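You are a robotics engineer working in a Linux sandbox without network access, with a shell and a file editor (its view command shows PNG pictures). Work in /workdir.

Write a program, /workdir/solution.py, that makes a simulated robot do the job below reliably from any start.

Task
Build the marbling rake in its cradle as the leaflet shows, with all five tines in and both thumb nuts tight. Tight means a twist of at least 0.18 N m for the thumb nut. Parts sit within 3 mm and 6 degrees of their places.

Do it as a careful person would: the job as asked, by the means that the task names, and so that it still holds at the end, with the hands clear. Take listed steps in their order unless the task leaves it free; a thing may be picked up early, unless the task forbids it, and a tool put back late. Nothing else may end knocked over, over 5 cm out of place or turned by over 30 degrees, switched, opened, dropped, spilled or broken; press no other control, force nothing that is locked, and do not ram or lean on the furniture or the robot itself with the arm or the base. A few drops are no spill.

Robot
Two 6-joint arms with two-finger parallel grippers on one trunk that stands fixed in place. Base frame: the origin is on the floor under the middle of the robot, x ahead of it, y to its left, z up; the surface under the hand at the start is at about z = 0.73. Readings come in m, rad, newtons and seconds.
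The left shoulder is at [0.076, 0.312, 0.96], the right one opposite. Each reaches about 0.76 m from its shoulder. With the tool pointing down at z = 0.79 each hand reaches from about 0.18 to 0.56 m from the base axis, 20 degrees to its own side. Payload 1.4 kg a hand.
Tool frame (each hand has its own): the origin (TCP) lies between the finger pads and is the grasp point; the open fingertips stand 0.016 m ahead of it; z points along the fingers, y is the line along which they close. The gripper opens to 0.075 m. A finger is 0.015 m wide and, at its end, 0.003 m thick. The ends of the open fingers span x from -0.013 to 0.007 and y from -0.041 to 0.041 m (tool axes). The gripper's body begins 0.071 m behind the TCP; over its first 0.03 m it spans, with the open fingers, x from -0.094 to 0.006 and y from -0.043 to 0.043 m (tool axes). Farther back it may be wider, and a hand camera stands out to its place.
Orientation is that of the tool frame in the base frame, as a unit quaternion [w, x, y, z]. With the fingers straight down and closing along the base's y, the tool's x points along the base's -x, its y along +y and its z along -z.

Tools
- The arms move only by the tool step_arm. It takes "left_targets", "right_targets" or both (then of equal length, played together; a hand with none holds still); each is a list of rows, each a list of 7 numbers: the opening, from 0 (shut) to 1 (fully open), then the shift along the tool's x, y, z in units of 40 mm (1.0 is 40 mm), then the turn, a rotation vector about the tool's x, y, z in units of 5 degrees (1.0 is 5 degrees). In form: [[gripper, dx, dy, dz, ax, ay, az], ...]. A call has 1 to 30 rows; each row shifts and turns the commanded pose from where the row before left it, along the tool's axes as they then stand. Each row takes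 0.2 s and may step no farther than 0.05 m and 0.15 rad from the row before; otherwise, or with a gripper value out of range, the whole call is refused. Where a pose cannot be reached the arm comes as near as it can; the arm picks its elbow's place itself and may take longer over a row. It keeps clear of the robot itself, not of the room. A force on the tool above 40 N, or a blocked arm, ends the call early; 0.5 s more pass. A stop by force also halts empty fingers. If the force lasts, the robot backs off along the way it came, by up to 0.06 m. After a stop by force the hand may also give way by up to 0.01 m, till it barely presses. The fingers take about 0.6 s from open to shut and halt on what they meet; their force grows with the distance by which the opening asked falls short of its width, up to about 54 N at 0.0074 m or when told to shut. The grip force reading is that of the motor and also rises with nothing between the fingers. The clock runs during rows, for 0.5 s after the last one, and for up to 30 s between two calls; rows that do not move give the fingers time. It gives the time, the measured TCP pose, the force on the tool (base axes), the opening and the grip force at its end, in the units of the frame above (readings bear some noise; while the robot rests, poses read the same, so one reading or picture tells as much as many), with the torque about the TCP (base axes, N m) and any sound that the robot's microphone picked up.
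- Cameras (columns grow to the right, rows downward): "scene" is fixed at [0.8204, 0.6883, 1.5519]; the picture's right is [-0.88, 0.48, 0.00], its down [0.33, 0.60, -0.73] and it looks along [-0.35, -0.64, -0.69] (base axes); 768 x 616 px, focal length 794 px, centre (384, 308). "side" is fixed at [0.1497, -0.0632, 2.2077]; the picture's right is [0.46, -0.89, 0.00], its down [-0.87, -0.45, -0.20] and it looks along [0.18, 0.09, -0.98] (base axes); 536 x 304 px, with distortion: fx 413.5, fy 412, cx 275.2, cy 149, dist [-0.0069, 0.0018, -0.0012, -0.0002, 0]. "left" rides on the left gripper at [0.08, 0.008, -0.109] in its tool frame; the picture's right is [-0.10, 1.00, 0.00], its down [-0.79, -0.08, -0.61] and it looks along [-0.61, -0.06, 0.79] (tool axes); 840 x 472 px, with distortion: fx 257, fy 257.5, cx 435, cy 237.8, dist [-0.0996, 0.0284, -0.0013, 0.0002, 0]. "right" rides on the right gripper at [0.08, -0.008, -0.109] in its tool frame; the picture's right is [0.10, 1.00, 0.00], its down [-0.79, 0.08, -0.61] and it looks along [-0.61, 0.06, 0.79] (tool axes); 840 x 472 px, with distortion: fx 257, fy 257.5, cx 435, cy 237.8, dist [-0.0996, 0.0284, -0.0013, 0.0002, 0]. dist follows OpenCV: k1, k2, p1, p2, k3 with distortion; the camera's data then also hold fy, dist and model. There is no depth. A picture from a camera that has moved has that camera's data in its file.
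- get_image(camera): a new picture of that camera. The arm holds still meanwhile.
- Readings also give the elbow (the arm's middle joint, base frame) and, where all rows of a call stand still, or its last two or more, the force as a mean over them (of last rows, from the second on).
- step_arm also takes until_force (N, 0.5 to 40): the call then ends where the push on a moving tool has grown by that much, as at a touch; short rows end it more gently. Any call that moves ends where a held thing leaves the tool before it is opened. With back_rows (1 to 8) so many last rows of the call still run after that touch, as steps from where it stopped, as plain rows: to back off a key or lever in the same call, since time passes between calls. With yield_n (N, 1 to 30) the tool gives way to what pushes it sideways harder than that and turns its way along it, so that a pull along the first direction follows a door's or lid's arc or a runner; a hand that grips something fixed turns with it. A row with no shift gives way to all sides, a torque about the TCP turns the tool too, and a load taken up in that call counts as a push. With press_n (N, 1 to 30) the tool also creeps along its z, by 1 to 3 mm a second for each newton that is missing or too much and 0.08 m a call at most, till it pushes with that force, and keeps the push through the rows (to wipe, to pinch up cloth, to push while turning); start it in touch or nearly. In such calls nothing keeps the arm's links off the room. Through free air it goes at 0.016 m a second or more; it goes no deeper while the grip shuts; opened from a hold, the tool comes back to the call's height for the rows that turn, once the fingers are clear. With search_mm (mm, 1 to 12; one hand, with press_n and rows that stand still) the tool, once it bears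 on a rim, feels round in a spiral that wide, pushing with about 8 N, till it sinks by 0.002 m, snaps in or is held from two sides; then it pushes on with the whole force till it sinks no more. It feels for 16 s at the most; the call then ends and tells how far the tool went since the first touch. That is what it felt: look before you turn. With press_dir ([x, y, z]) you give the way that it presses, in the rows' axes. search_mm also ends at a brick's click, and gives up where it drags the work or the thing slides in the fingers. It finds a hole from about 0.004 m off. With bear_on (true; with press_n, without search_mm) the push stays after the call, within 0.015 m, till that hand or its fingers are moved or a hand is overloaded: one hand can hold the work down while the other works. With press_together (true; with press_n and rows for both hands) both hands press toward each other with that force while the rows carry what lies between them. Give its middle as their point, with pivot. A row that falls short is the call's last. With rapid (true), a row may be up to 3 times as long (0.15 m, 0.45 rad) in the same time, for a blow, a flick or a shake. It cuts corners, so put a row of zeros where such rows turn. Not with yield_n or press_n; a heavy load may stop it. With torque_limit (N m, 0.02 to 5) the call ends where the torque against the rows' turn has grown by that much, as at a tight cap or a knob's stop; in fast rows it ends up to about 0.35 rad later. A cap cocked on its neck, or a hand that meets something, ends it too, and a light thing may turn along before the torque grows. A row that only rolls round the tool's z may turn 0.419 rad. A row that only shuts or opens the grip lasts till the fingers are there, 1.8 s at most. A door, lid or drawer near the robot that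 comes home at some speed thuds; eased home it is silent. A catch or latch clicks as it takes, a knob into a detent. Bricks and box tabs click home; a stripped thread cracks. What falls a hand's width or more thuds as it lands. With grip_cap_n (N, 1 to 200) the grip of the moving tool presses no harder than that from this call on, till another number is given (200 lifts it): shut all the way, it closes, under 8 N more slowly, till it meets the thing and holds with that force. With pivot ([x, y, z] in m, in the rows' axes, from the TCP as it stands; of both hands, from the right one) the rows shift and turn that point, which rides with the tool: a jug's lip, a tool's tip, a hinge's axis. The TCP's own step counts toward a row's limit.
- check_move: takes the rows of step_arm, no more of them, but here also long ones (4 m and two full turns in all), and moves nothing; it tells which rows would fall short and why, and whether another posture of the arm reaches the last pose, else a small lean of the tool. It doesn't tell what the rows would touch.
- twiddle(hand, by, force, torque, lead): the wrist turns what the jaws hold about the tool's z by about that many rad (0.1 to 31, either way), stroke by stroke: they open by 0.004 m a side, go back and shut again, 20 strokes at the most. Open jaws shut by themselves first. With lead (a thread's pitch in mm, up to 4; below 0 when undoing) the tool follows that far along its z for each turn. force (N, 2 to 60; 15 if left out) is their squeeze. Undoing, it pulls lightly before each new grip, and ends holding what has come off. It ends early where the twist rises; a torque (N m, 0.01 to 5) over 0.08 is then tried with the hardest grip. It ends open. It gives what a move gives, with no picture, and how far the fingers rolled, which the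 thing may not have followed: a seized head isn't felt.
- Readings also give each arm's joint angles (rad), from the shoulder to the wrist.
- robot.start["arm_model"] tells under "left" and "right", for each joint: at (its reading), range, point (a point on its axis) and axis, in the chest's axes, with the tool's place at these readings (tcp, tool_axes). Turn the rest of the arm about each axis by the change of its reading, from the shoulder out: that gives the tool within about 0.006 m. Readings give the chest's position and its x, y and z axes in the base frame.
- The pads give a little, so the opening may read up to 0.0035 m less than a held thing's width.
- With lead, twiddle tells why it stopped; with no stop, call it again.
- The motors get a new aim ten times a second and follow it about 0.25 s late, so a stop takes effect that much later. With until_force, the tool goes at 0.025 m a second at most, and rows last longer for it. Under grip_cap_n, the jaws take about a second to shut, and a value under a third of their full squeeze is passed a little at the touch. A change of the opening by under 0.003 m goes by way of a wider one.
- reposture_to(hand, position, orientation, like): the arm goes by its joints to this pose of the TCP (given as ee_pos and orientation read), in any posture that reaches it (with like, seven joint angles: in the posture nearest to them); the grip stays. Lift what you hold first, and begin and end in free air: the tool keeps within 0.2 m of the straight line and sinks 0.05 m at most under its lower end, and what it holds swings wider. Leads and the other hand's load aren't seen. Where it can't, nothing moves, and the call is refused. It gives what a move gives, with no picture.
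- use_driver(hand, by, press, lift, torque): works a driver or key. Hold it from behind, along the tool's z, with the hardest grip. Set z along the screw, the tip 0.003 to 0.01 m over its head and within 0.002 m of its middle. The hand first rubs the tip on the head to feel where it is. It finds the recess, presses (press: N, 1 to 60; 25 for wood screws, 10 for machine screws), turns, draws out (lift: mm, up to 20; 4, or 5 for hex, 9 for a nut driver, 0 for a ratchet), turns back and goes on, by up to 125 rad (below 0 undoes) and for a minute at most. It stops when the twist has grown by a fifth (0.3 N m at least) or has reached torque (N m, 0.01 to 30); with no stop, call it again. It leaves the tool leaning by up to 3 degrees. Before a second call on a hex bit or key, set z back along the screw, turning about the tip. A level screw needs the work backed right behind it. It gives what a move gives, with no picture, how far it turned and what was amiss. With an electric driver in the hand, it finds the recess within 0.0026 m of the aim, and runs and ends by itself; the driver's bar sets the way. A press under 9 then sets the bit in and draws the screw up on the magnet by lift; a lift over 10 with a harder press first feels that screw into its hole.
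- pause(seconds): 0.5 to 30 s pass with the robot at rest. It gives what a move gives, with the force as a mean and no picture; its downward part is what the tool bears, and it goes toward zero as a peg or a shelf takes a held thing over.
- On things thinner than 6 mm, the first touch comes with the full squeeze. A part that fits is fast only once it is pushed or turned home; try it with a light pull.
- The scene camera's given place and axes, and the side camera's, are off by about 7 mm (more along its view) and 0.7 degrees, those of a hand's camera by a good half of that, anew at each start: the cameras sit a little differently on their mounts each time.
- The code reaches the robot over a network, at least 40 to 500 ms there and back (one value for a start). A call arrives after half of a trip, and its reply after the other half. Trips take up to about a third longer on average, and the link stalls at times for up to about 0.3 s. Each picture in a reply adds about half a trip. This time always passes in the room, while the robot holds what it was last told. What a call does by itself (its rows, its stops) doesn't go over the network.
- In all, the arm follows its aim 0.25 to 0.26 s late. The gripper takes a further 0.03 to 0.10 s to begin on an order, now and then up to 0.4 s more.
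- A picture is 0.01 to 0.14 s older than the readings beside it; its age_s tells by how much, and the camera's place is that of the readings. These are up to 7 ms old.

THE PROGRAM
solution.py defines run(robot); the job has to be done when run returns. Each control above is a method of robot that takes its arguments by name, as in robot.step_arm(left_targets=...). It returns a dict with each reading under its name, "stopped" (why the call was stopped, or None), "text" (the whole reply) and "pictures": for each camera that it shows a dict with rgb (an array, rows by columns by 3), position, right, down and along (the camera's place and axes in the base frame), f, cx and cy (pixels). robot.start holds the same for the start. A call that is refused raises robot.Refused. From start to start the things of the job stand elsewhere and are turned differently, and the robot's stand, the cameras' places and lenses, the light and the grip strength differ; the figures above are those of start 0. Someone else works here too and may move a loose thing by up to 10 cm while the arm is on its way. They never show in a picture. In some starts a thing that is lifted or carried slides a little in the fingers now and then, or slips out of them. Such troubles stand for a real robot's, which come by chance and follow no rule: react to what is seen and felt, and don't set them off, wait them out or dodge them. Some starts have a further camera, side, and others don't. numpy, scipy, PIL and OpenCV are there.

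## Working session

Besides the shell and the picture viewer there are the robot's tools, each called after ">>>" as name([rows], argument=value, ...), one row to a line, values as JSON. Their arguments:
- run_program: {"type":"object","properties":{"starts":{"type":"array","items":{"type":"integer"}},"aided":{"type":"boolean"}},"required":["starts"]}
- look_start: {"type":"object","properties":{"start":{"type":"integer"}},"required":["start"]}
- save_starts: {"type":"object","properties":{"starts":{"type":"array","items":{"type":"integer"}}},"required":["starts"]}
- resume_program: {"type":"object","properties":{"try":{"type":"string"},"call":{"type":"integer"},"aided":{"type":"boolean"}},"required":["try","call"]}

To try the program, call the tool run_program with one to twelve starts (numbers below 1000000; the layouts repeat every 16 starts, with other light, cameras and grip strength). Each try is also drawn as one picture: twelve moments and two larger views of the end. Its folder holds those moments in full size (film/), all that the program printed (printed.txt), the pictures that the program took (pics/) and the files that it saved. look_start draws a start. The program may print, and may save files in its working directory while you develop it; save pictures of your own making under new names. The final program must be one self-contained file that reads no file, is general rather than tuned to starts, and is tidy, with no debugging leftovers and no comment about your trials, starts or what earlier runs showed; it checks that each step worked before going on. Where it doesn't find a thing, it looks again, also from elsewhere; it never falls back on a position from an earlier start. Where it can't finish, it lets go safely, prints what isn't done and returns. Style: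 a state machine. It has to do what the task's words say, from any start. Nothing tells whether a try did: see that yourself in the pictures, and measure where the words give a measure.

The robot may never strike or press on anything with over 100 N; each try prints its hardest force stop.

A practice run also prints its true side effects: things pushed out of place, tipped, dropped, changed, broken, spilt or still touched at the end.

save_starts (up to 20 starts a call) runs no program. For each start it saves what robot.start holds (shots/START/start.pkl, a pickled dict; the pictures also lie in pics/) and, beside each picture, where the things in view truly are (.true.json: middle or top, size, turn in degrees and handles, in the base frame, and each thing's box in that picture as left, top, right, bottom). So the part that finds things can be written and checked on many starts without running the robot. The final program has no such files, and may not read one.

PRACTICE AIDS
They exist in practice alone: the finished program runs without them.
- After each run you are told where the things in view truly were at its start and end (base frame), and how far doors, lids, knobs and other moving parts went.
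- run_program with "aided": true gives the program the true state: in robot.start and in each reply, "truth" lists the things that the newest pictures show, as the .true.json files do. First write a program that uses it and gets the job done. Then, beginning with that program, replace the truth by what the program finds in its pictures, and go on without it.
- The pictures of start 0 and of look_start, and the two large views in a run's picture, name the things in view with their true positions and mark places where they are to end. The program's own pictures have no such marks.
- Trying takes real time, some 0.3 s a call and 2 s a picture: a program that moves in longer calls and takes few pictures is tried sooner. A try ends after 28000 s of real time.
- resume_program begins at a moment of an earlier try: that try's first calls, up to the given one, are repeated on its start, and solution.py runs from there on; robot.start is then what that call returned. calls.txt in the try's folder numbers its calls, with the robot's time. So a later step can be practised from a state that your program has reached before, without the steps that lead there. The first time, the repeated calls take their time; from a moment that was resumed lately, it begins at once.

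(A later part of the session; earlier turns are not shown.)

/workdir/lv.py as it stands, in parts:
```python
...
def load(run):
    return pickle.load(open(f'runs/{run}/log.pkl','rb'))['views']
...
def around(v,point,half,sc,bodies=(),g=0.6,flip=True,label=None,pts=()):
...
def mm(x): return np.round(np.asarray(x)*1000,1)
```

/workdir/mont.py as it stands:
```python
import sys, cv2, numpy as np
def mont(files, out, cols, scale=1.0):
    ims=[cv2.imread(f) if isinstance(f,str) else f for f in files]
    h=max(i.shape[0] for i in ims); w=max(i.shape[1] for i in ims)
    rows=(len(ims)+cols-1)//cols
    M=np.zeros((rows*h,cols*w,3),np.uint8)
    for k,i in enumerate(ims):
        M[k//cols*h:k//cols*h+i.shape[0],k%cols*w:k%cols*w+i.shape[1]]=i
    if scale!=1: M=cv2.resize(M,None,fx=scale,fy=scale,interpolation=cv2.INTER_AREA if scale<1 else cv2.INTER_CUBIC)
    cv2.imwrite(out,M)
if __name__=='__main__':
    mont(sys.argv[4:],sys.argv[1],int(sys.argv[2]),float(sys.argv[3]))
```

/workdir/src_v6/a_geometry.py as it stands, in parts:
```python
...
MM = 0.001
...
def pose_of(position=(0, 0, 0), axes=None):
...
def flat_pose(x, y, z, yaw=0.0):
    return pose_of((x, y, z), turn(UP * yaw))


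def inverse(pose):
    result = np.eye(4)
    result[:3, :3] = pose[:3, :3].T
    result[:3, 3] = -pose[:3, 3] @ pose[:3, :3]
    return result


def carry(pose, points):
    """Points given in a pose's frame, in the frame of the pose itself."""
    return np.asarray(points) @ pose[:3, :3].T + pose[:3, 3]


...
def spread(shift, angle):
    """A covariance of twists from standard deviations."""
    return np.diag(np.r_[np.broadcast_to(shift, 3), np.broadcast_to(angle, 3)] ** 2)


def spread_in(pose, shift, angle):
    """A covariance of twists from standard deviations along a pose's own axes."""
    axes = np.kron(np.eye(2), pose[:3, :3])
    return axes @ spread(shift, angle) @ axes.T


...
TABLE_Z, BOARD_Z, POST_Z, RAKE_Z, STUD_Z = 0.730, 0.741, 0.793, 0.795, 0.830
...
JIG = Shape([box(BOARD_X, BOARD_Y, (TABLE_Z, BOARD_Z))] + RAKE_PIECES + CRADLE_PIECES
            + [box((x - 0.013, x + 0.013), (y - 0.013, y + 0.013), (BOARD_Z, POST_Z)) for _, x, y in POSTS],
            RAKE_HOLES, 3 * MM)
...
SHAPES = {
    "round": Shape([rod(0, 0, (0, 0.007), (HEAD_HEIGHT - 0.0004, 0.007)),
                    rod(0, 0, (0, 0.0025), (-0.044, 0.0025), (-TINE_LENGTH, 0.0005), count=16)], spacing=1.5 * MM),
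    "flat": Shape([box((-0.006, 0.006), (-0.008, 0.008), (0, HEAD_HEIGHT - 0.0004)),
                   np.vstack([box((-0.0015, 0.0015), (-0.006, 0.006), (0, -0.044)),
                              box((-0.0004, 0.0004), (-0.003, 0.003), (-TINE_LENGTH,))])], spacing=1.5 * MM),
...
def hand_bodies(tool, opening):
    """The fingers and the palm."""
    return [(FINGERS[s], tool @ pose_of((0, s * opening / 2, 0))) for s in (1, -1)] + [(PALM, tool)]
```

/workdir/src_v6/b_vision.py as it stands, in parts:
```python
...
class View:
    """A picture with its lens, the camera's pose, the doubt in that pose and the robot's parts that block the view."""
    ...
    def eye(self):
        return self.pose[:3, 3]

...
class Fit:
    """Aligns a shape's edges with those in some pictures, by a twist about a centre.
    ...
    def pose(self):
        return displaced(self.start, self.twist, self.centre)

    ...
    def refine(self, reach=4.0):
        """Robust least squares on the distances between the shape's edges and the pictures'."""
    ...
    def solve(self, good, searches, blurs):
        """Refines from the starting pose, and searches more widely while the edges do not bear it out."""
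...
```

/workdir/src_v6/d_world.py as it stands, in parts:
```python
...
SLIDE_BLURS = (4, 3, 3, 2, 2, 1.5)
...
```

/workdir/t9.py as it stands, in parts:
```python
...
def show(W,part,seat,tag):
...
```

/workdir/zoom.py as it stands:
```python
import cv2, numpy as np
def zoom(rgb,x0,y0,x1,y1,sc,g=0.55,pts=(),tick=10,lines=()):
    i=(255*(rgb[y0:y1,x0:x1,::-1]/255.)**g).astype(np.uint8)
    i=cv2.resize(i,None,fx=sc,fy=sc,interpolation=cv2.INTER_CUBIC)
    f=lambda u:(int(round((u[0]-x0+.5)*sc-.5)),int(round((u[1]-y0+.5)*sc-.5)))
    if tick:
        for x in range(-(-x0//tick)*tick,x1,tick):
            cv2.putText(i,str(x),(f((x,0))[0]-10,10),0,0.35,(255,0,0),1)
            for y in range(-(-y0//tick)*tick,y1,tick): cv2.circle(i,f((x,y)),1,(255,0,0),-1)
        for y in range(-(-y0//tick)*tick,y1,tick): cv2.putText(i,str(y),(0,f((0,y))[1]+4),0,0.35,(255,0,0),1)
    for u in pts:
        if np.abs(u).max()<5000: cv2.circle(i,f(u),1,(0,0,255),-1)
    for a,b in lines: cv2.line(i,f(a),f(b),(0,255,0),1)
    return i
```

View /workdir/runs/027_start66/film.png

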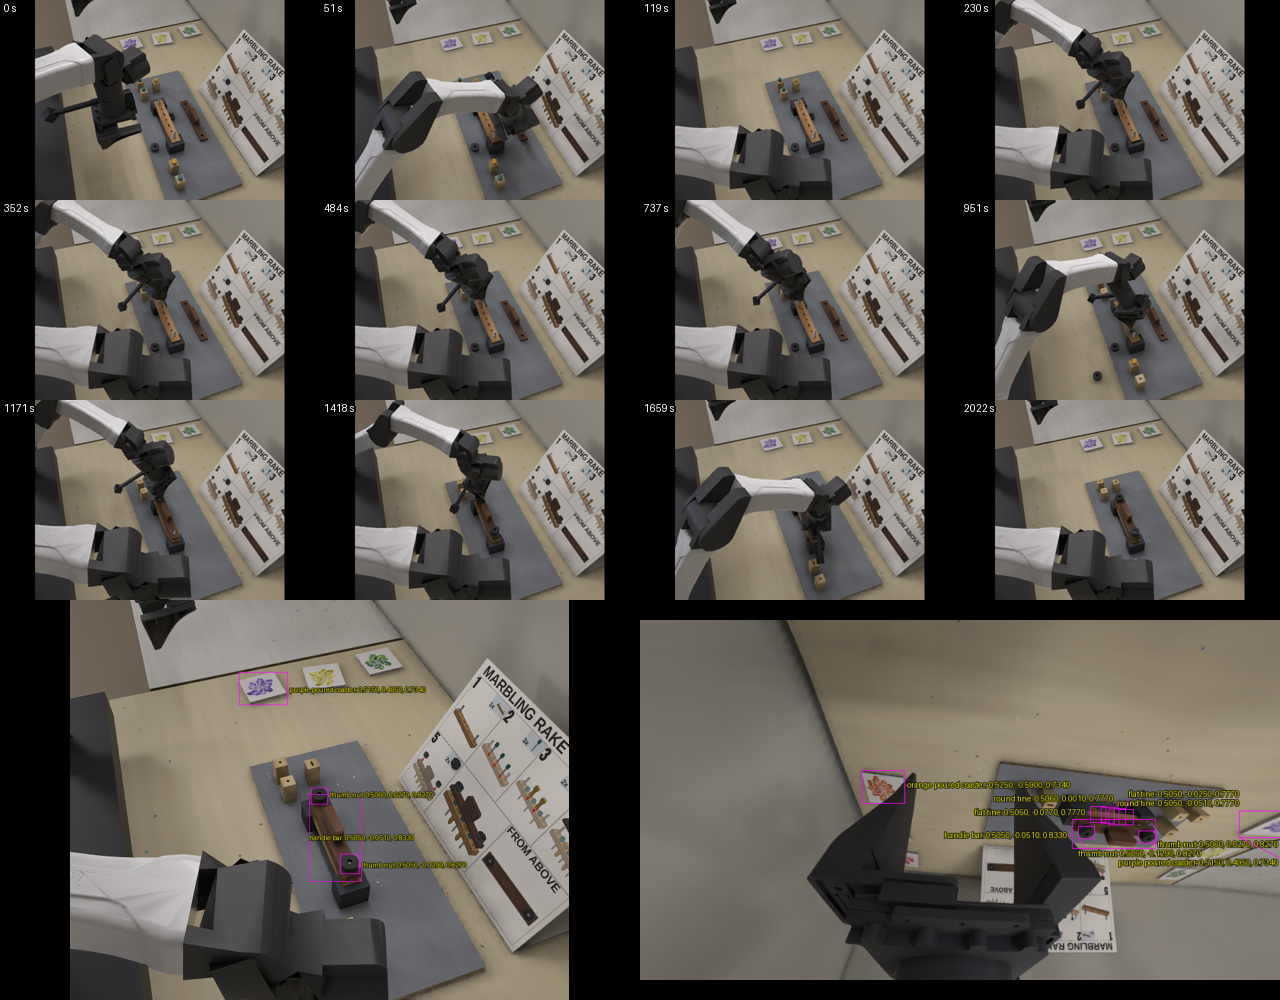

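```bash
cd /workdir && ls runs/027_start66/pics | grep png | sed -n 28,62p | tr '\n' ' '; cat > pm.py <<'EOF'
import sys,cv2,glob,numpy as np
from mont import mont
run=sys.argv[1]; x0,y0,x1,y1,sc,cols=map(int,sys.argv[2:8]); ims=[]
for k in sys.argv[8:]:
    f=glob.glob(f'runs/{run}/pics/{int(k):03d}_*.png')[0]
    im=cv2.imread(f)[y0:y1,x0:x1]; im=(255*(im/255.)**0.65).astype(np.uint8)
    im=cv2.resize(im,None,fx=sc,fy=sc,interpolation=cv2.INTER_CUBIC)[::-1,::-1].copy()
    cv2.putText(im,f.split('/')[-1][:-4],(3,14),0,0.5,(0,0,255),1); ims.append(im)
mont(ims,'v/show.png',cols)
EOF
python pm.py 027_start66 370 100 500 270 3 5 29 30 31 32 33 34 35 36 37 38
```

```text
067_right.png 069_right.png 071_right.png 075_right.png 077_right.png 079_right.png 083_right.png 088_left.png 090_left.png 092_left.png 094_left.png 096_left.png 099_left.png 1012_right.png 101_left.png 1031_right.png 103_left.png 1050_right.png 1060_right.png 1071_right.png 1085_left.png 1089_left.png 1099_right.png 109_left.png 1101_right.png 1112_left.png 1115_left.png 1125_right.png 1129_right.png 1139_left.png 1142_left.png 114_left.png 1174_right.png 1178_right.png 1195_right.png Traceback (most recent call last):
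  File "/workdir/pm.py", line 5, in <module>
    f=glob.glob(f'runs/{run}/pics/{int(k):03d}_*.png')[0]
      ~~~~~~~~~~~~~~~~~~~~~~~~~~~~~~~~~~~~~~~~~~~~~~~~^^^
IndexError: list index out of range
```

View /workdir/v/show.png

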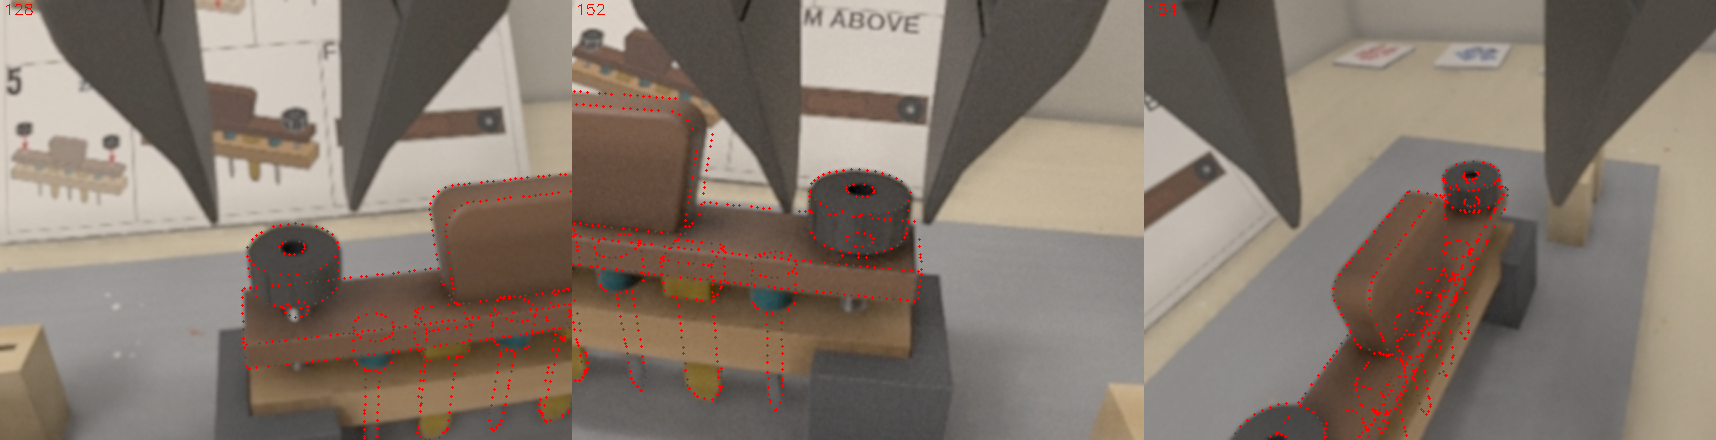

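```bash
cd /workdir && cat > pm.py <<'EOF'
import sys,cv2,glob,numpy as np,os
from mont import mont
run=sys.argv[1]; x0,y0,x1,y1,sc,cols=map(int,sys.argv[2:8]); ims=[]
fs=sorted(glob.glob(f'runs/{run}/pics/*.png'),key=lambda f:int(os.path.basename(f).split('_')[0]))
for k in sys.argv[8:]:
    f=fs[int(k)]
    im=cv2.imread(f)[y0:y1,x0:x1]; im=(255*(im/255.)**0.65).astype(np.uint8)
    im=cv2.resize(im,None,fx=sc,fy=sc,interpolation=cv2.INTER_CUBIC)[::-1,::-1].copy()
    cv2.putText(im,k+' '+f.split('/')[-1][:-4],(3,14),0,0.5,(0,0,255),1); ims.append(im)
mont(ims,'v/show.png',cols)
EOF
python pm.py 027_start66 375 110 495 290 3 5 $(seq 36 45)
```

```text
(no output)
```

View /workdir/v/show.png

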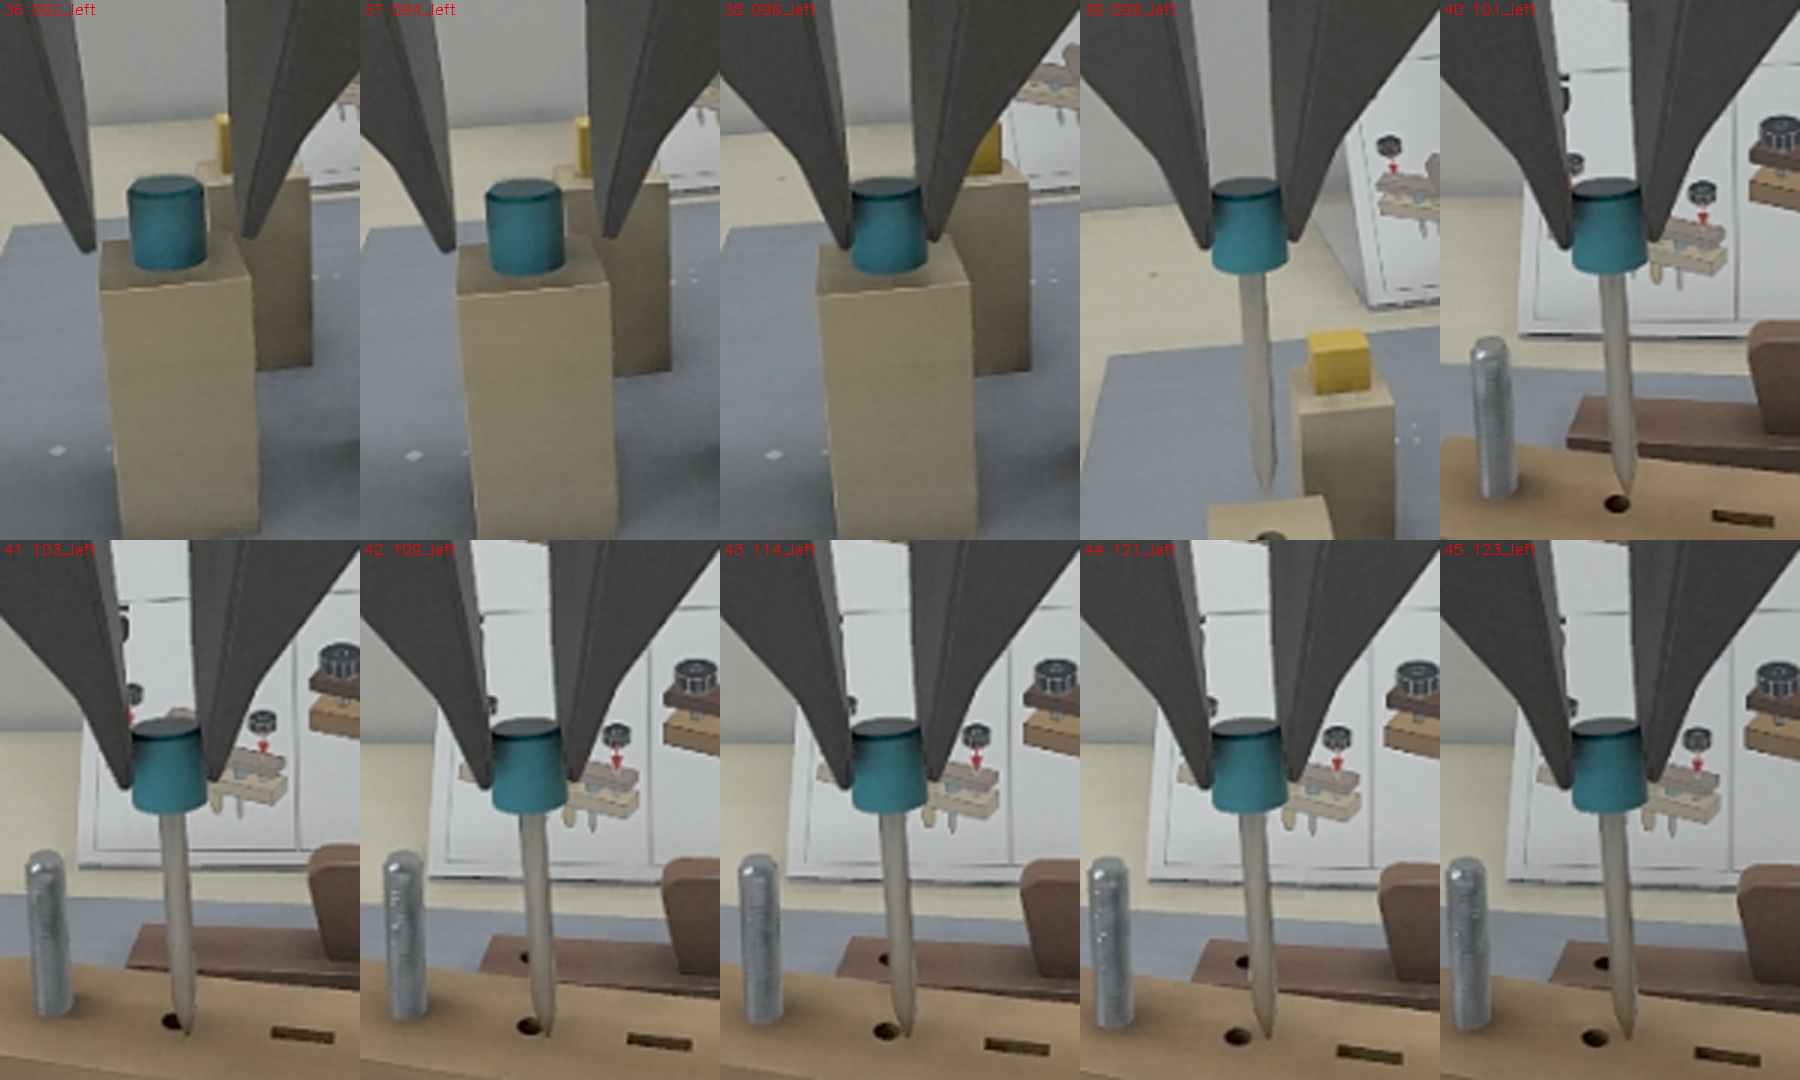

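```bash
cd /workdir && cat > t34.py <<'EOF'
from lv import *
import glob,os,json,sys
run='027_start66'
fs=sorted(glob.glob(f'runs/{run}/pics/*.png'),key=lambda f:int(os.path.basename(f).split('_')[0]))
def V(k):
    d=json.load(open(fs[k][:-4]+'.json')); d['rgb']=cv2.imread(fs[k])[...,::-1].copy(); return View(d)
mount=pose_of((0.08,0.008,-0.109),np.array([[-.10,1,0],[-.79,-.08,-.61],[-.61,-.06,.79]]).T)
base=inverse(flat_pose(0.505,-0.05,0))
corr=np.eye(4); ims=[]; inhand=None
for k in range(35,52):
    v=V(k); nominal=base@v.pose; v.pose=corr@nominal
    v.blockers=hand_bodies(v.pose@inverse(mount),0.026 if k<38 else 0.0126)
    f=Fit(JIG,np.eye(4),[v],spread(0.01,0.04),v.eye).solve(0.8,5,(10,8,6,6,4,4,3,2,1.5))
    v.pose=inverse(f.pose)@v.pose; corr=v.pose@inverse(nominal)
    tool=v.pose@inverse(mount); v.blockers=hand_bodies(tool,0.026 if k<38 else 0.0126)
    S=SHAPES['round']; oth=[(JIG,np.eye(4))]
    if k==38:
        start=flat_pose(-0.035,0.220,POST_Z)
        g=Fit(S,start,[v],spread_in(tool,(1.5*MM,3*MM,1.5*MM),0.03),None,oth).solve(0.7,2,(4,3,2,1.5))
        print('after grasp',g.support,g.count,mm(g.twist)); inhand=inverse(tool)@g.pose
    elif k>38:
        pinch=carry(tool,(0,0,0.012))
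        g=Fit(S,tool@inhand,[v],spread_in(tool,0.4*MM,0.008),pinch,oth).refine(3)
        w=Fit(S,tool@inhand,[v],spread_in(tool,(3*MM,0.6*MM,3*MM),(0.015,0.1,0.015)),pinch,oth).solve(0.8,3,SLIDE_BLURS)
        print(k,'jig %.2f'%f.support,'tine %.2f/%d slid %.2f'%(g.support,g.count,w.support),'tip in hand',mm(carry(inverse(tool)@g.pose,(0,0,-.05))),'tip',mm(carry(g.pose,(0,0,-.05))),'faint %.3f'%v.faint)
        inhand=inverse(tool)@g.pose
    if k in(38,39,40,41,43,45): ims.append(around(v,carry(tool@inhand,(0,0,-.02)),(40,80),5,[(S,tool@inhand),(JIG,np.eye(4))],label=k))
mont(ims,'v/show.png',6)
EOF
python t34.py
```

```text
after grasp 0.8500000238418579 20 [  0.3  -0.2   0.1  -0.4 -14.9   0.6]
39 jig 0.76 tine 0.93/67 slid 0.88 tip in hand [39.8  2.6 53.7] tip [-34.4 220.1 805. ] faint 0.008
40 jig 0.69 tine 0.89/66 slid 0.90 tip in hand [39.7  2.7 53.7] tip [ -2.8  53.  810.4] faint 0.009
41 jig 0.65 tine 0.88/66 slid 0.85 tip in hand [39.7  2.7 53.7] tip [ -1.9  53.1 804.1] faint 0.009
42 jig 0.66 tine 0.90/67 slid 0.90 tip in hand [39.7  2.7 53.7] tip [  0.5  52.1 804. ] faint 0.009
43 jig 0.66 tine 0.91/71 slid 0.92 tip in hand [39.8  2.7 53.5] tip [  2.3  51.6 804. ] faint 0.008
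44 jig 0.67 tine 0.92/70 slid 0.87 tip in hand [39.8  2.7 53.4] tip [  4.6  50.  803.9] faint 0.008
45 jig 0.68 tine 0.92/70 slid 0.92 tip in hand [39.8  2.6 53.4] tip [  5.   49.4 804. ] faint 0.009
46 jig 0.69 tine 0.89/70 slid 0.92 tip in hand [39.9  2.6 53.3] tip [  5.2  49.  803.9] faint 0.009
47 jig 0.65 tine 0.88/68 slid 0.91 tip in hand [39.9  2.6 53.3] tip [  5.8  48.2 803.8] faint 0.008
48 jig 0.65 tine 0.90/71 slid 0.85 tip in hand [39.9  2.6 53.2] tip [  5.7  47.7 803.8] faint 0.009
49 jig 0.67 tine 0.87/70 slid 0.87 tip in hand [39.9  2.6 53.1] tip [  6.   47.  803.7] faint 0.009
50 jig 0.65 tine 0.90/71 slid 0.84 tip in hand [39.9  2.6 53.1] tip [  6.   46.7 803.8] faint 0.009
51 jig 0.69 tine 0.87/72 slid 0.86 tip in hand [40.   2.6 53. ] tip [  5.7  46.5 803.7] faint 0.009
```

View /workdir/v/show.png

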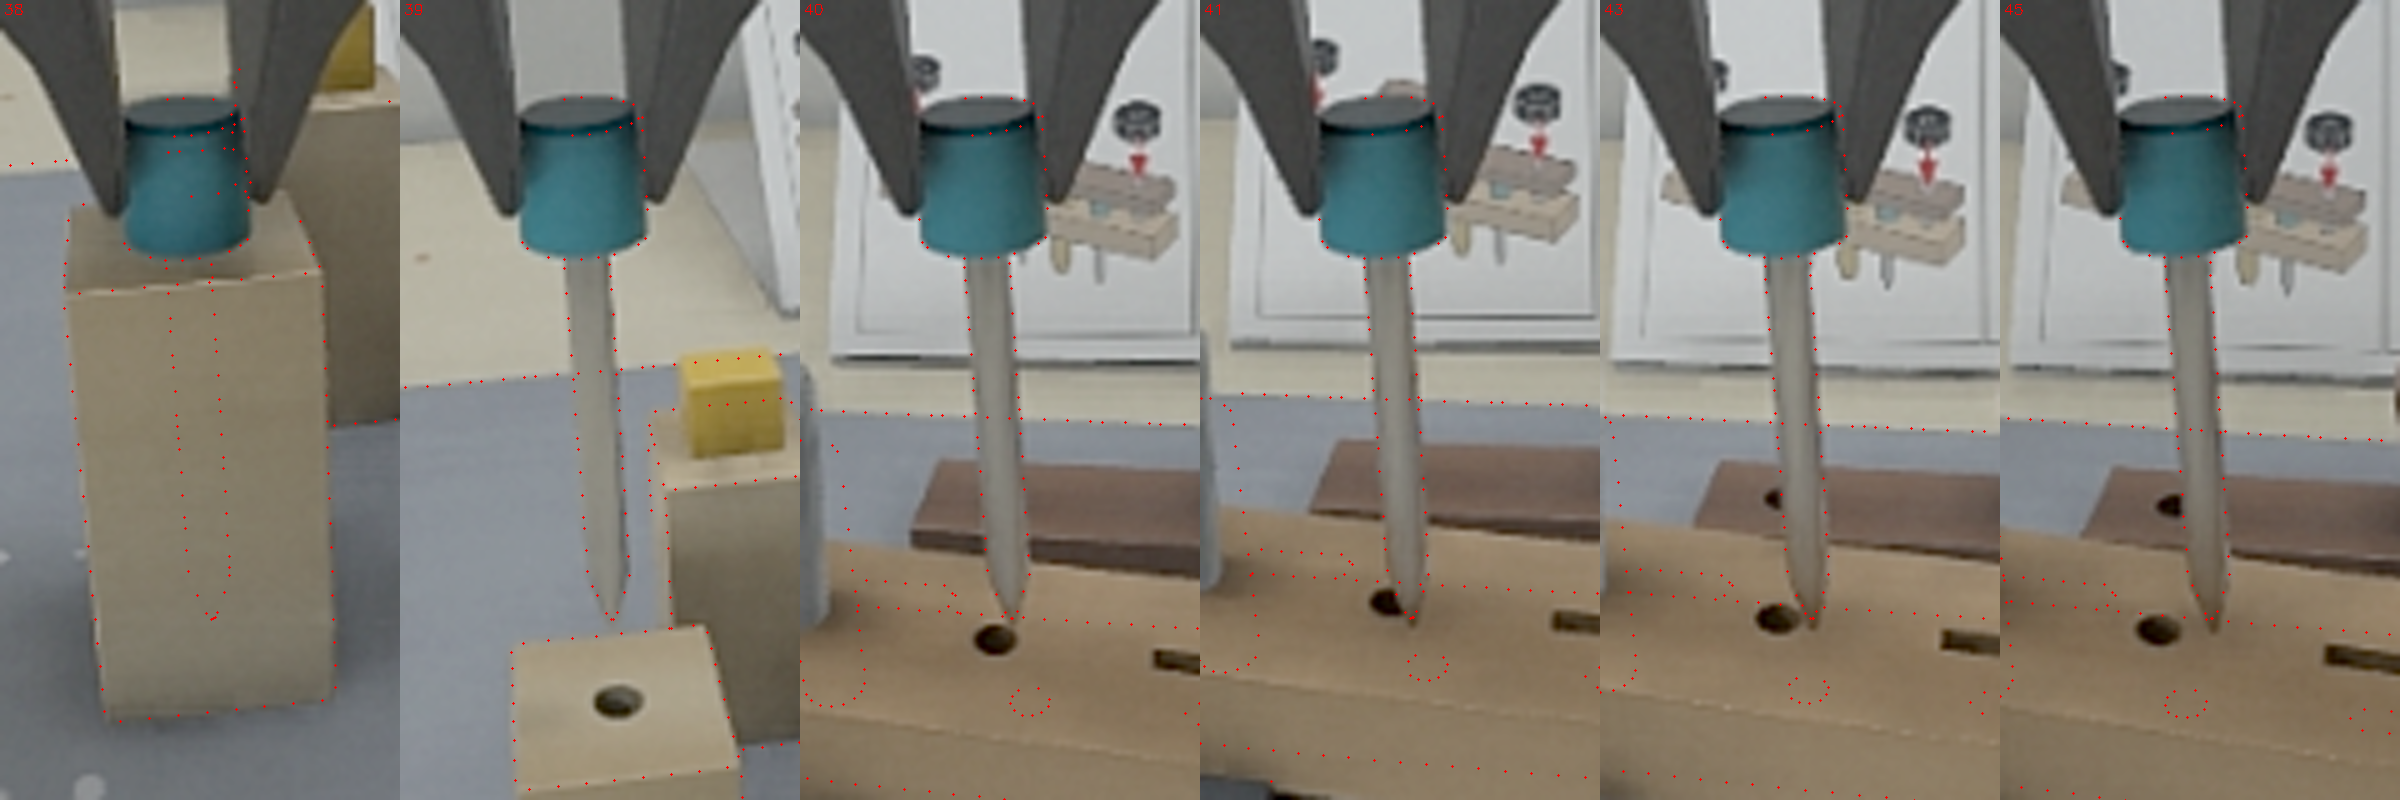

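```bash
cd /workdir && python pm.py 027_start66 230 20 640 330 1 4 $(seq 21 32)
```

```text
(no output)
```

View /workdir/v/show.png

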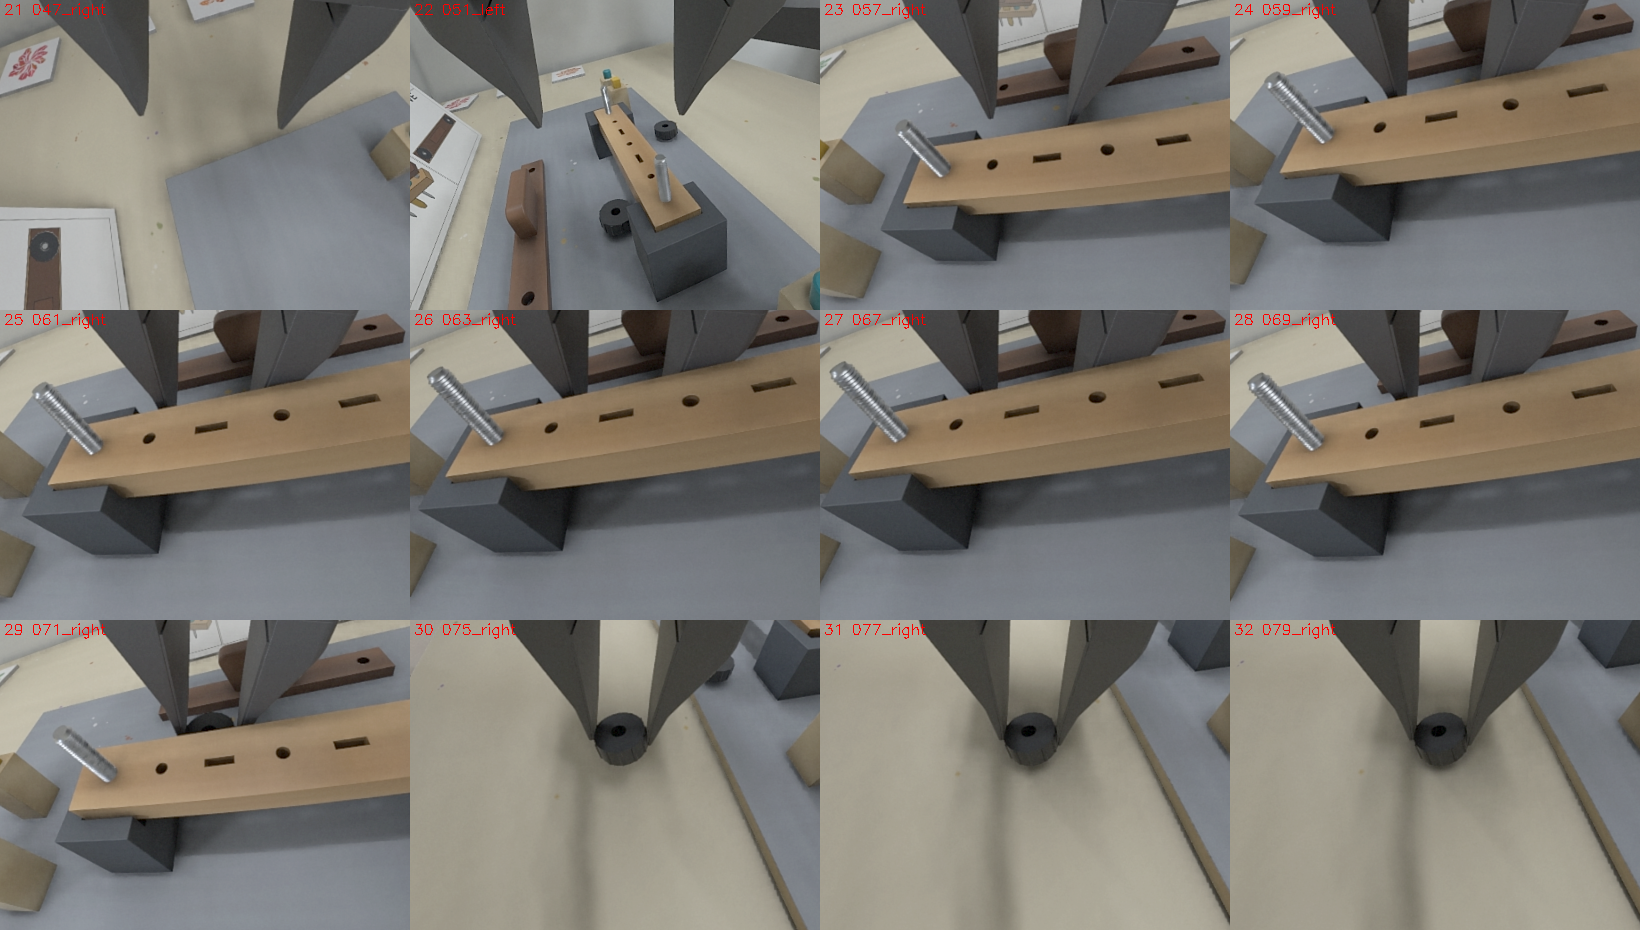

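```bash
cd /workdir && ls && wc -l src/* && diff solution.py old/solution_run027_clean.py && echo same && ls runs | tail -30
```

```text
an1.py
an2.py
an3.py
an3.txt
an4.py
an5.py
an6.py
an7.py
an8.py
build.sh
core.py
crop.py
dry.py
dump.py
embed.py
exp
feas.py
kin.py
lint.py
lv.py
mont.py
old
pics
plot.py
pm.py
rebuild.py
runs
shapefit.py
shots
show.py
solution.py
src
src_v1
src_v2
src_v3
src_v4
src_v5
src_v6
start0
summ.py
t1.py
t10.py
t11.py
t12.py
t13.py
t14.py
t15.py
t16.py
t17.py
t18.py
t19.py
t2.py
t20.py
t21.py
t22.py
t23.py
t24.py
t25.py
t26.py
t27.py
t28.py
t29.py
t3.py
t30.py
t31.py
t32.py
t33.py
t34.py
t4.py
t5.py
t6.py
t7.py
t8.py
t9.py
tidy1.py
tidy2.py
v
views.pkl
views5.pkl
vis0.py
zoom.py
   307 src/a_geometry.py
   163 src/b_search.py
   273 src/b_vision.py
   397 src/c_arm.py
   302 src/d_world.py
   199 src/e_grips.py
   314 src/f_work.py
   270 src/g_job.py
  2225 total
same
025_start2
025_start4
025_start5
025_start6
025_start7
025_start9
026_start48
026_start51
026_start52
026_start53
026_start54
026_start55
026_start56
026_start57
026_start58
026_start59
026_start62
026_start63
027_start64
027_start65
027_start66
027_start67
027_start69
027_start71
027_start72
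027_start73
027_start76
027_start77
027_start78
027_start79
```

```bash
cd /workdir && cat src/d_world.py
```

```text
# ---------------------------------------------------------------- the workplace

class Part:
    """A tine, the handle bar or a nut; its pose is None while it is not known."""

    def __init__(self, kind, pose=None):
        self.kind, self.shape, self.pose = kind, SHAPES[kind], pose
        self.name = {"handle": "handle bar", "nut": "thumb nut"}.get(kind, kind + " tine")
        self.support = 0.0
        self.in_hand = self.width = None
        self.tried_grips, self.laid_at = [], []
        self.stays_reachable = self.tight = self.jammed = False
        self.floor = BAR_Z + BAR_THICKNESS

    def forget(self):
        self.pose = None
        self.stays_reachable = self.tight = self.jammed = False

    def lost(self, why):
        """Forgets the part, so that it is sought anew, and gives the setback to raise."""
        self.forget()
        return Setback(f"the {self.name} {why}")


def limits(level, height, angle):
    """Tolerances for the parts of a twist."""
    return np.r_[level, level, height, np.broadcast_to(angle, 3)]


def best_of(bounds, factor):
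    """The greatest product of a bound and its costly factor, which is 1 at most, and its index."""
    best = (0.0, None)
    for flat in np.argsort(-bounds, axis=None):
        index = np.unravel_index(flat, bounds.shape)
        if bounds[index] <= 1.03 * best[0]:
            break
        best = max(best, (bounds[index] * factor(*index), index), key=lambda choice: choice[0])
    return best


APPROACH = (0.012, 0.024, 0.036)
SLIDE_BLURS = (4, 3, 3, 2, 2, 1.5)


def ways_off(tool):
    """Directions in which a hand may come and go: straight up, and more and more along its fingers."""
    return [way / np.linalg.norm(way) for way in (UP, UP - tool[:3, 2], 0.2 * UP - tool[:3, 2])]


def sighting(eyes, points):
    """The directions from eyes to points, and how good each sight is: best from near by and from above."""
    sights = points - eyes[..., None, :]
    distances = np.linalg.norm(sights, axis=-1)
    sights /= distances[..., None]
    return sights, np.minimum(0.2 / distances, 1) * np.minimum(-1.4 * sights[..., 2], 1)


def in_sight(cameras, points):
    """Which points each of an array of hand cameras would show, above the gripper or between its fingers."""
    x, y, z = np.moveaxis((points - cameras[:, None, :3, 3]) @ cameras[:, :3, :3], 2, 0)
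    return (abs(x) < 1.1 * z) * (y > -0.75 * z) * (y < np.where(abs(x) < 0.15 * z, 0.1, -0.2) * z)


class Workplace:
    """What is known of the things on the table, and how the arms get about between them."""

    # For the left hand: its place, heading and lean.
    CALIBRATION_POSES = (((-0.19, 0.24, 0.96), 0, 10), ((-0.13, 0.12, 0.91), -30, 20), ((-0.10, 0.28, 0.90), -50, 5),
                         ((-0.10, 0.10, 0.89), 0, 40), ((-0.20, 0.36, 0.88), 0, 0), ((-0.22, 0.20, 0.88), -20, -10),
                         ((-0.16, 0.30, 0.92), -35, 25), ((-0.24, 0.05, 0.90), 20, -5))

    def __init__(self, robot, jig_in_base, fixed_cameras):
        self.robot, self.fixed_cameras, self.base = robot, fixed_cameras, inverse(jig_in_base)
        self.parts = [Part(kind, flat_pose(x, y, POST_Z)) for kind, x, y in POSTS]
        self.parts += [Part("handle"), Part("nut"), Part("nut")]
        self.rake = np.eye(4)
        self.arms = [Arm(robot, side, jig_in_base) for side in ("left", "right")]
        # Where a part may be laid down within easy reach of the hands.
        self.spots = carry(self.base, box((0.30, 0.35, 0.40), (-0.2, -0.1, 0, 0.1, 0.2), (0,)))[:, :2]
        self.random = np.random.RandomState(0)

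    def lying_parts(self, *ignored):
        return [part for part in self.parts if part.pose is not None and part.in_hand is None and part not in ignored]

    def things(self, *ignored):
        return [(part.shape, part.pose) for part in self.lying_parts(*ignored)]

    def obstacles(self, *ignored):
        return [(JIG, np.eye(4)), (TABLE_AND_LEAFLET, np.eye(4)), (TRUNK, self.base)] + self.things(*ignored)

    def other(self, arm):
        return self.arms[arm is self.arms[0]]

    # ---- looking

    def look(self, arm):
        """A hand's picture, placed against the jig; it also tells how the rake head and a held part lie."""
        view = arm.look(self.things(), [(TRUNK, self.base)] + self.other(arm).bodies() + self.other(arm).links())
        if arm.held:
            self.measure_held(arm, view)
        if view.placed and np.linalg.norm(view.eye - (0, 0, RAKE_Z)) < 0.25:
            hiding = self.things() + ([(arm.held.shape, arm.held.pose)] if arm.held else [])
            play = spread((MM, MM, 0.1 * MM), (0.001, 0.001, 0.005))
            fit = Fit(RAKE, np.eye(4), [view], play, (0, 0, RAKE_Z), hiding).refine(3)
            if fit.support > 0.6 and fit.count > 60:
                self.rake = fit.pose
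        return view

    def fixed_views(self):
        """New pictures of the cameras that stand in the room."""
        views = []
        for name, pose in self.fixed_cameras.items():
            view = View(self.robot.get_image(camera=name)["pictures"][name])
            view.pose = pose
            view.blockers = [(TRUNK, self.base)] + [body for arm in self.arms for body in arm.bodies() + arm.links()]
            views.append(view)
        return views

    def fit(self, part, view, prior, centre=None, start=None):
        return Fit(part.shape, part.pose if start is None else start, [view], prior, centre,
                   [(JIG, np.eye(4))] + self.things(part))

    def measure(self, part, view, prior=None):
        """Corrects a lying part's pose by a picture; gives the support, or None if too little of it is in view."""
        if prior is None and part.kind in SEAT_YS and tilt_of(part.pose) < 0.2:
            prior = spread(0.3 * MM, 0.003)
        elif prior is None:
            prior = spread((2.5 * MM, 2.5 * MM, 0.7 * MM), (0.012, 0.012, 0.03))
        fit = self.fit(part, view, prior + view.doubt_at(part.pose[:3, 3])).solve(0.7, 2, Fit.NARROW_BLURS)
        part.support = fit.support
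        if fit.count < 15:
            return None
        if fit.support > 0.5:
            part.pose = fit.pose
        return fit.support

    def confirm(self, part, view, prior=None):
        """Like measure, but gives the part up for lost if the picture shows that it is not there."""
        support = self.measure(part, view, prior)
        if support is not None and support < 0.4:
            raise part.lost("is not where it was")

    def review(self, part, view):
        """Seeks a pose that a close picture bears out clearly better than the one known; True if there is one."""
        search = Search(part.kind, self.things(part))
        search.add(view)
        fit = search.pictures and search.exactly(part.pose, search.pictures)
        if not fit or fit.count < 30 or fit.support < part.support + 0.15:
            return False
        part.pose, part.tried_grips = fit.pose, []
        return True

    def measure_held(self, arm, view):
        """Checks how a part lies between the fingers, and seeks it more widely if it seems to have slid."""
        part, tool = arm.held, arm.tool
        part.pose, pinch = tool @ part.in_hand, carry(tool, (0, 0, 0.012))
        fit = self.fit(part, view, spread_in(tool, 0.4 * MM, 0.008), pinch).refine(3)
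        slid = self.fit(part, view, spread_in(tool, (3 * MM, 0.6 * MM, 3 * MM), (0.015, 0.1, 0.015)), pinch)
        if fit.support < 0.7 and slid.solve(0.8, 3, SLIDE_BLURS).support > max(0.55, fit.support + 0.2):
            fit = slid
        part.pose, part.in_hand, part.support = fit.pose, inverse(tool) @ fit.pose, fit.support

    def look_at(self, points, views):
        """Takes a hand's picture from where it adds the most to what the views show of the points, if it can."""
        places = self.random.uniform((-0.32, -0.45, 0.86), (0.14, 0.45, 1.0), (8000, 3))
        spins = Rotation.from_euler("ZYX", self.random.uniform((-2, -0.8, -0.6), (2, 0.5, 0.6), places.shape))
        tools = poses_of(places, spins.as_matrix() @ tool_axes(0, 0))
        eases = np.array([arm.ease(tools) for arm in self.arms])
        tools, owners = tools[eases.max(0) > 0.6], eases.argmax(0)[eases.max(0) > 0.6]
        cameras, obstacles = tools @ self.arms[0].calibration.mount, self.obstacles()
        sights, gains = sighting(cameras[:, :3, 3], points)
        board_shares = np.minimum(in_sight(cameras, BOARD_POINTS[::20]).sum(1) / 12 + 0.1, 1)
        gains *= in_sight(cameras, points) * board_shares[:, None]
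        for view in views:
            sight, worth = sighting(view.eye, points)
            gains *= 1 - view.shows(points, obstacles) * worth * (0.4 + 0.55 * (sights * sight).sum(2).clip(0) ** 6)

        def share_seen(k):
            if clearance(self.arms[owners[k]].bodies_at(tools[k], FULL_OPENING), obstacles, 0.03) < 0.03:
                return 0.0
            hidden = np.any([shape.hides(carry(inverse(pose), points), carry(inverse(pose), cameras[k, :3, 3]), MM)
                             for shape, pose in obstacles], axis=0)
            return gains[k, ~hidden].sum() / gains[k].sum()

        _, index = best_of(gains.sum(1), share_seen)
        if index is None:
            return None
        arm = self.arms[owners[index]]
        self.travel(arm, tools[index])
        if arm.grip < 1:
            arm.set_grip(FULL_OPENING)
        return self.look(arm)

    def find(self, part, views):
        """Finds a loose part in the views, to which it adds pictures from other places as far as needed."""
        search, spots = Search(part.kind, self.things()), []
        for view in views:
            search.add(view)
        for _ in range(16):
            pose, score = search.roughly()
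            points = box(*(np.arange(low, high, 0.04) for low, high in FIELD.T), (BOARD_Z + 0.01,))
            if score > 0.5:
                points, pictures = carry(pose, search.points[::10]) + 3 * MM * UP, search.close_pictures(pose)
                looks = sum(np.linalg.norm(spot - points.mean(0)) < 0.03 for spot in spots)
                near = sum(np.linalg.norm(view.eye - points.mean(0)) < 0.24 for view, _ in pictures)
                if pictures and (near >= 2 or looks):
                    fit = search.exactly(pose, pictures)
                    enough = 0.7 if looks < 2 else 0.45 if part.kind == "round" else 0.58
                    if fit.support > enough and len(pictures) + looks > 1:
                        part.pose = fit.pose
                        return
                if looks >= 2:
                    search.rule_out(pose)
                    continue
                spots.append(points.mean(0))
            view = self.look_at(points, views)
            if view:
                views.append(view)
                search.add(view)
        raise Setback(f"a {part.name} is nowhere to be seen")

    def calibrate(self, arm):
        """Takes pictures from several postures, which place the arm against the jig and its camera on the hand."""
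        views = []
        for (x, y, z), heading, lean in self.CALIBRATION_POSES:
            with contextlib.suppress(Setback):
                self.travel(arm, pose_of((x, arm.sign * y, z), tool_axes(arm.sign * heading * DEG, lean * DEG)))
            views.append(self.look(arm))
            arm.calibrated = sum(view.placed for view in views) >= 4 and arm.mount_camera(views)
            if arm.calibrated:
                return views
        raise Setback(f"the {arm.side} hand cannot be placed against the jig")

    # ---- moving

    def travel(self, arm, tool):
        """Brings a hand to the pose, with the other one out of the way."""
        self.park(self.other(arm))
        arm.parked = False
        self.fly(arm, tool)

    def park(self, arm):
        if not arm.parked:
            self.fly(arm, self.base @ pose_of((0.29, arm.sign * 0.40, 0.99), tool_axes(0, 0.1)))
            arm.parked = True

    def fly(self, arm, tool, room=0.012):
        """Goes to the pose through free air, raising the arm on the way as far as needed."""
        joints = arm.posture(tool)
        if joints is None:
            raise Setback(f"the {arm.side} arm cannot reach there")
        obstacles = self.obstacles() + self.other(arm).bodies()

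        def gap(here):
            return clearance(arm.bodies_at(arm.calibration.tool(here)), obstacles, room)

        def gap_needed(here):
            return min(room, *(free - MM + 0.1 * abs(here - end).max() for end, free in ends))

        ends, routes = [(end, gap(end)) for end in (arm.joints, joints)], []
        for lift in (0, 0.07, 0.14, 0.24, 0.36, 0.5):
            corners = [arm.joints, *(arm.raised(end, lift) for end, _ in ends if lift), joints]
            legs = [np.linspace(a, b, int(abs(b - a).max() / 0.025) + 2) for a, b in zip(corners, corners[1:])]
            routes.append((min(gap(here) - gap_needed(here) for here in np.vstack(legs)), corners))
            if routes[-1][0] >= 0:
                break
        spare, corners = max(routes, key=lambda route: route[0])
        if spare < -room / 2:
            raise Setback(f"the {arm.side} arm finds no free way")
        arm.swing(corners[1:])

    def withdraw(self, arm, rise=0.035):
        """Draws the hand up out of a tight place, straight up unless there is more room along its fingers."""
        tool, obstacles = arm.tool, self.obstacles()
        ways = [UP] if arm.held and arm.held.kind != "nut" else ways_off(tool)
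        rooms = [min(clearance(arm.bodies_at(shifted(tool, far * way)), obstacles, 3 * MM) for far in APPROACH)
                 for way in ways]
        for share, number in itertools.product((1, 0.6), np.argsort(MM * np.arange(len(ways)) - rooms)):
            target = shifted(tool, share * rise * ways[number])
            if arm.joints_for(target) is not None and (arm.held or arm.ease(target) > 0.2):
                arm.glide(target, 0.011)
                return
        arm.swing([arm.raised(arm.joints, rise / 0.4)])

    def let_go(self, arm, spare, rise=0.035):
        """Opens the fingers a little and draws them away from what they held."""
        arm.set_grip(arm.opening + spare)
        if arm.held:
            arm.held.in_hand = arm.held = None
        self.withdraw(arm, rise)

    def align(self, arm, goal, point, tolerance, looks, watched=None):
        """Looks and corrects by turns, till a point of the tool is at a goal that shifts with what is seen."""
        for _ in range(looks):
            view = self.look(arm)
            if watched:
                self.confirm(watched, view)
            if not arm.misses(goal(), point, tolerance):
                return
            arm.settle(goal(), point, tolerance)
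```

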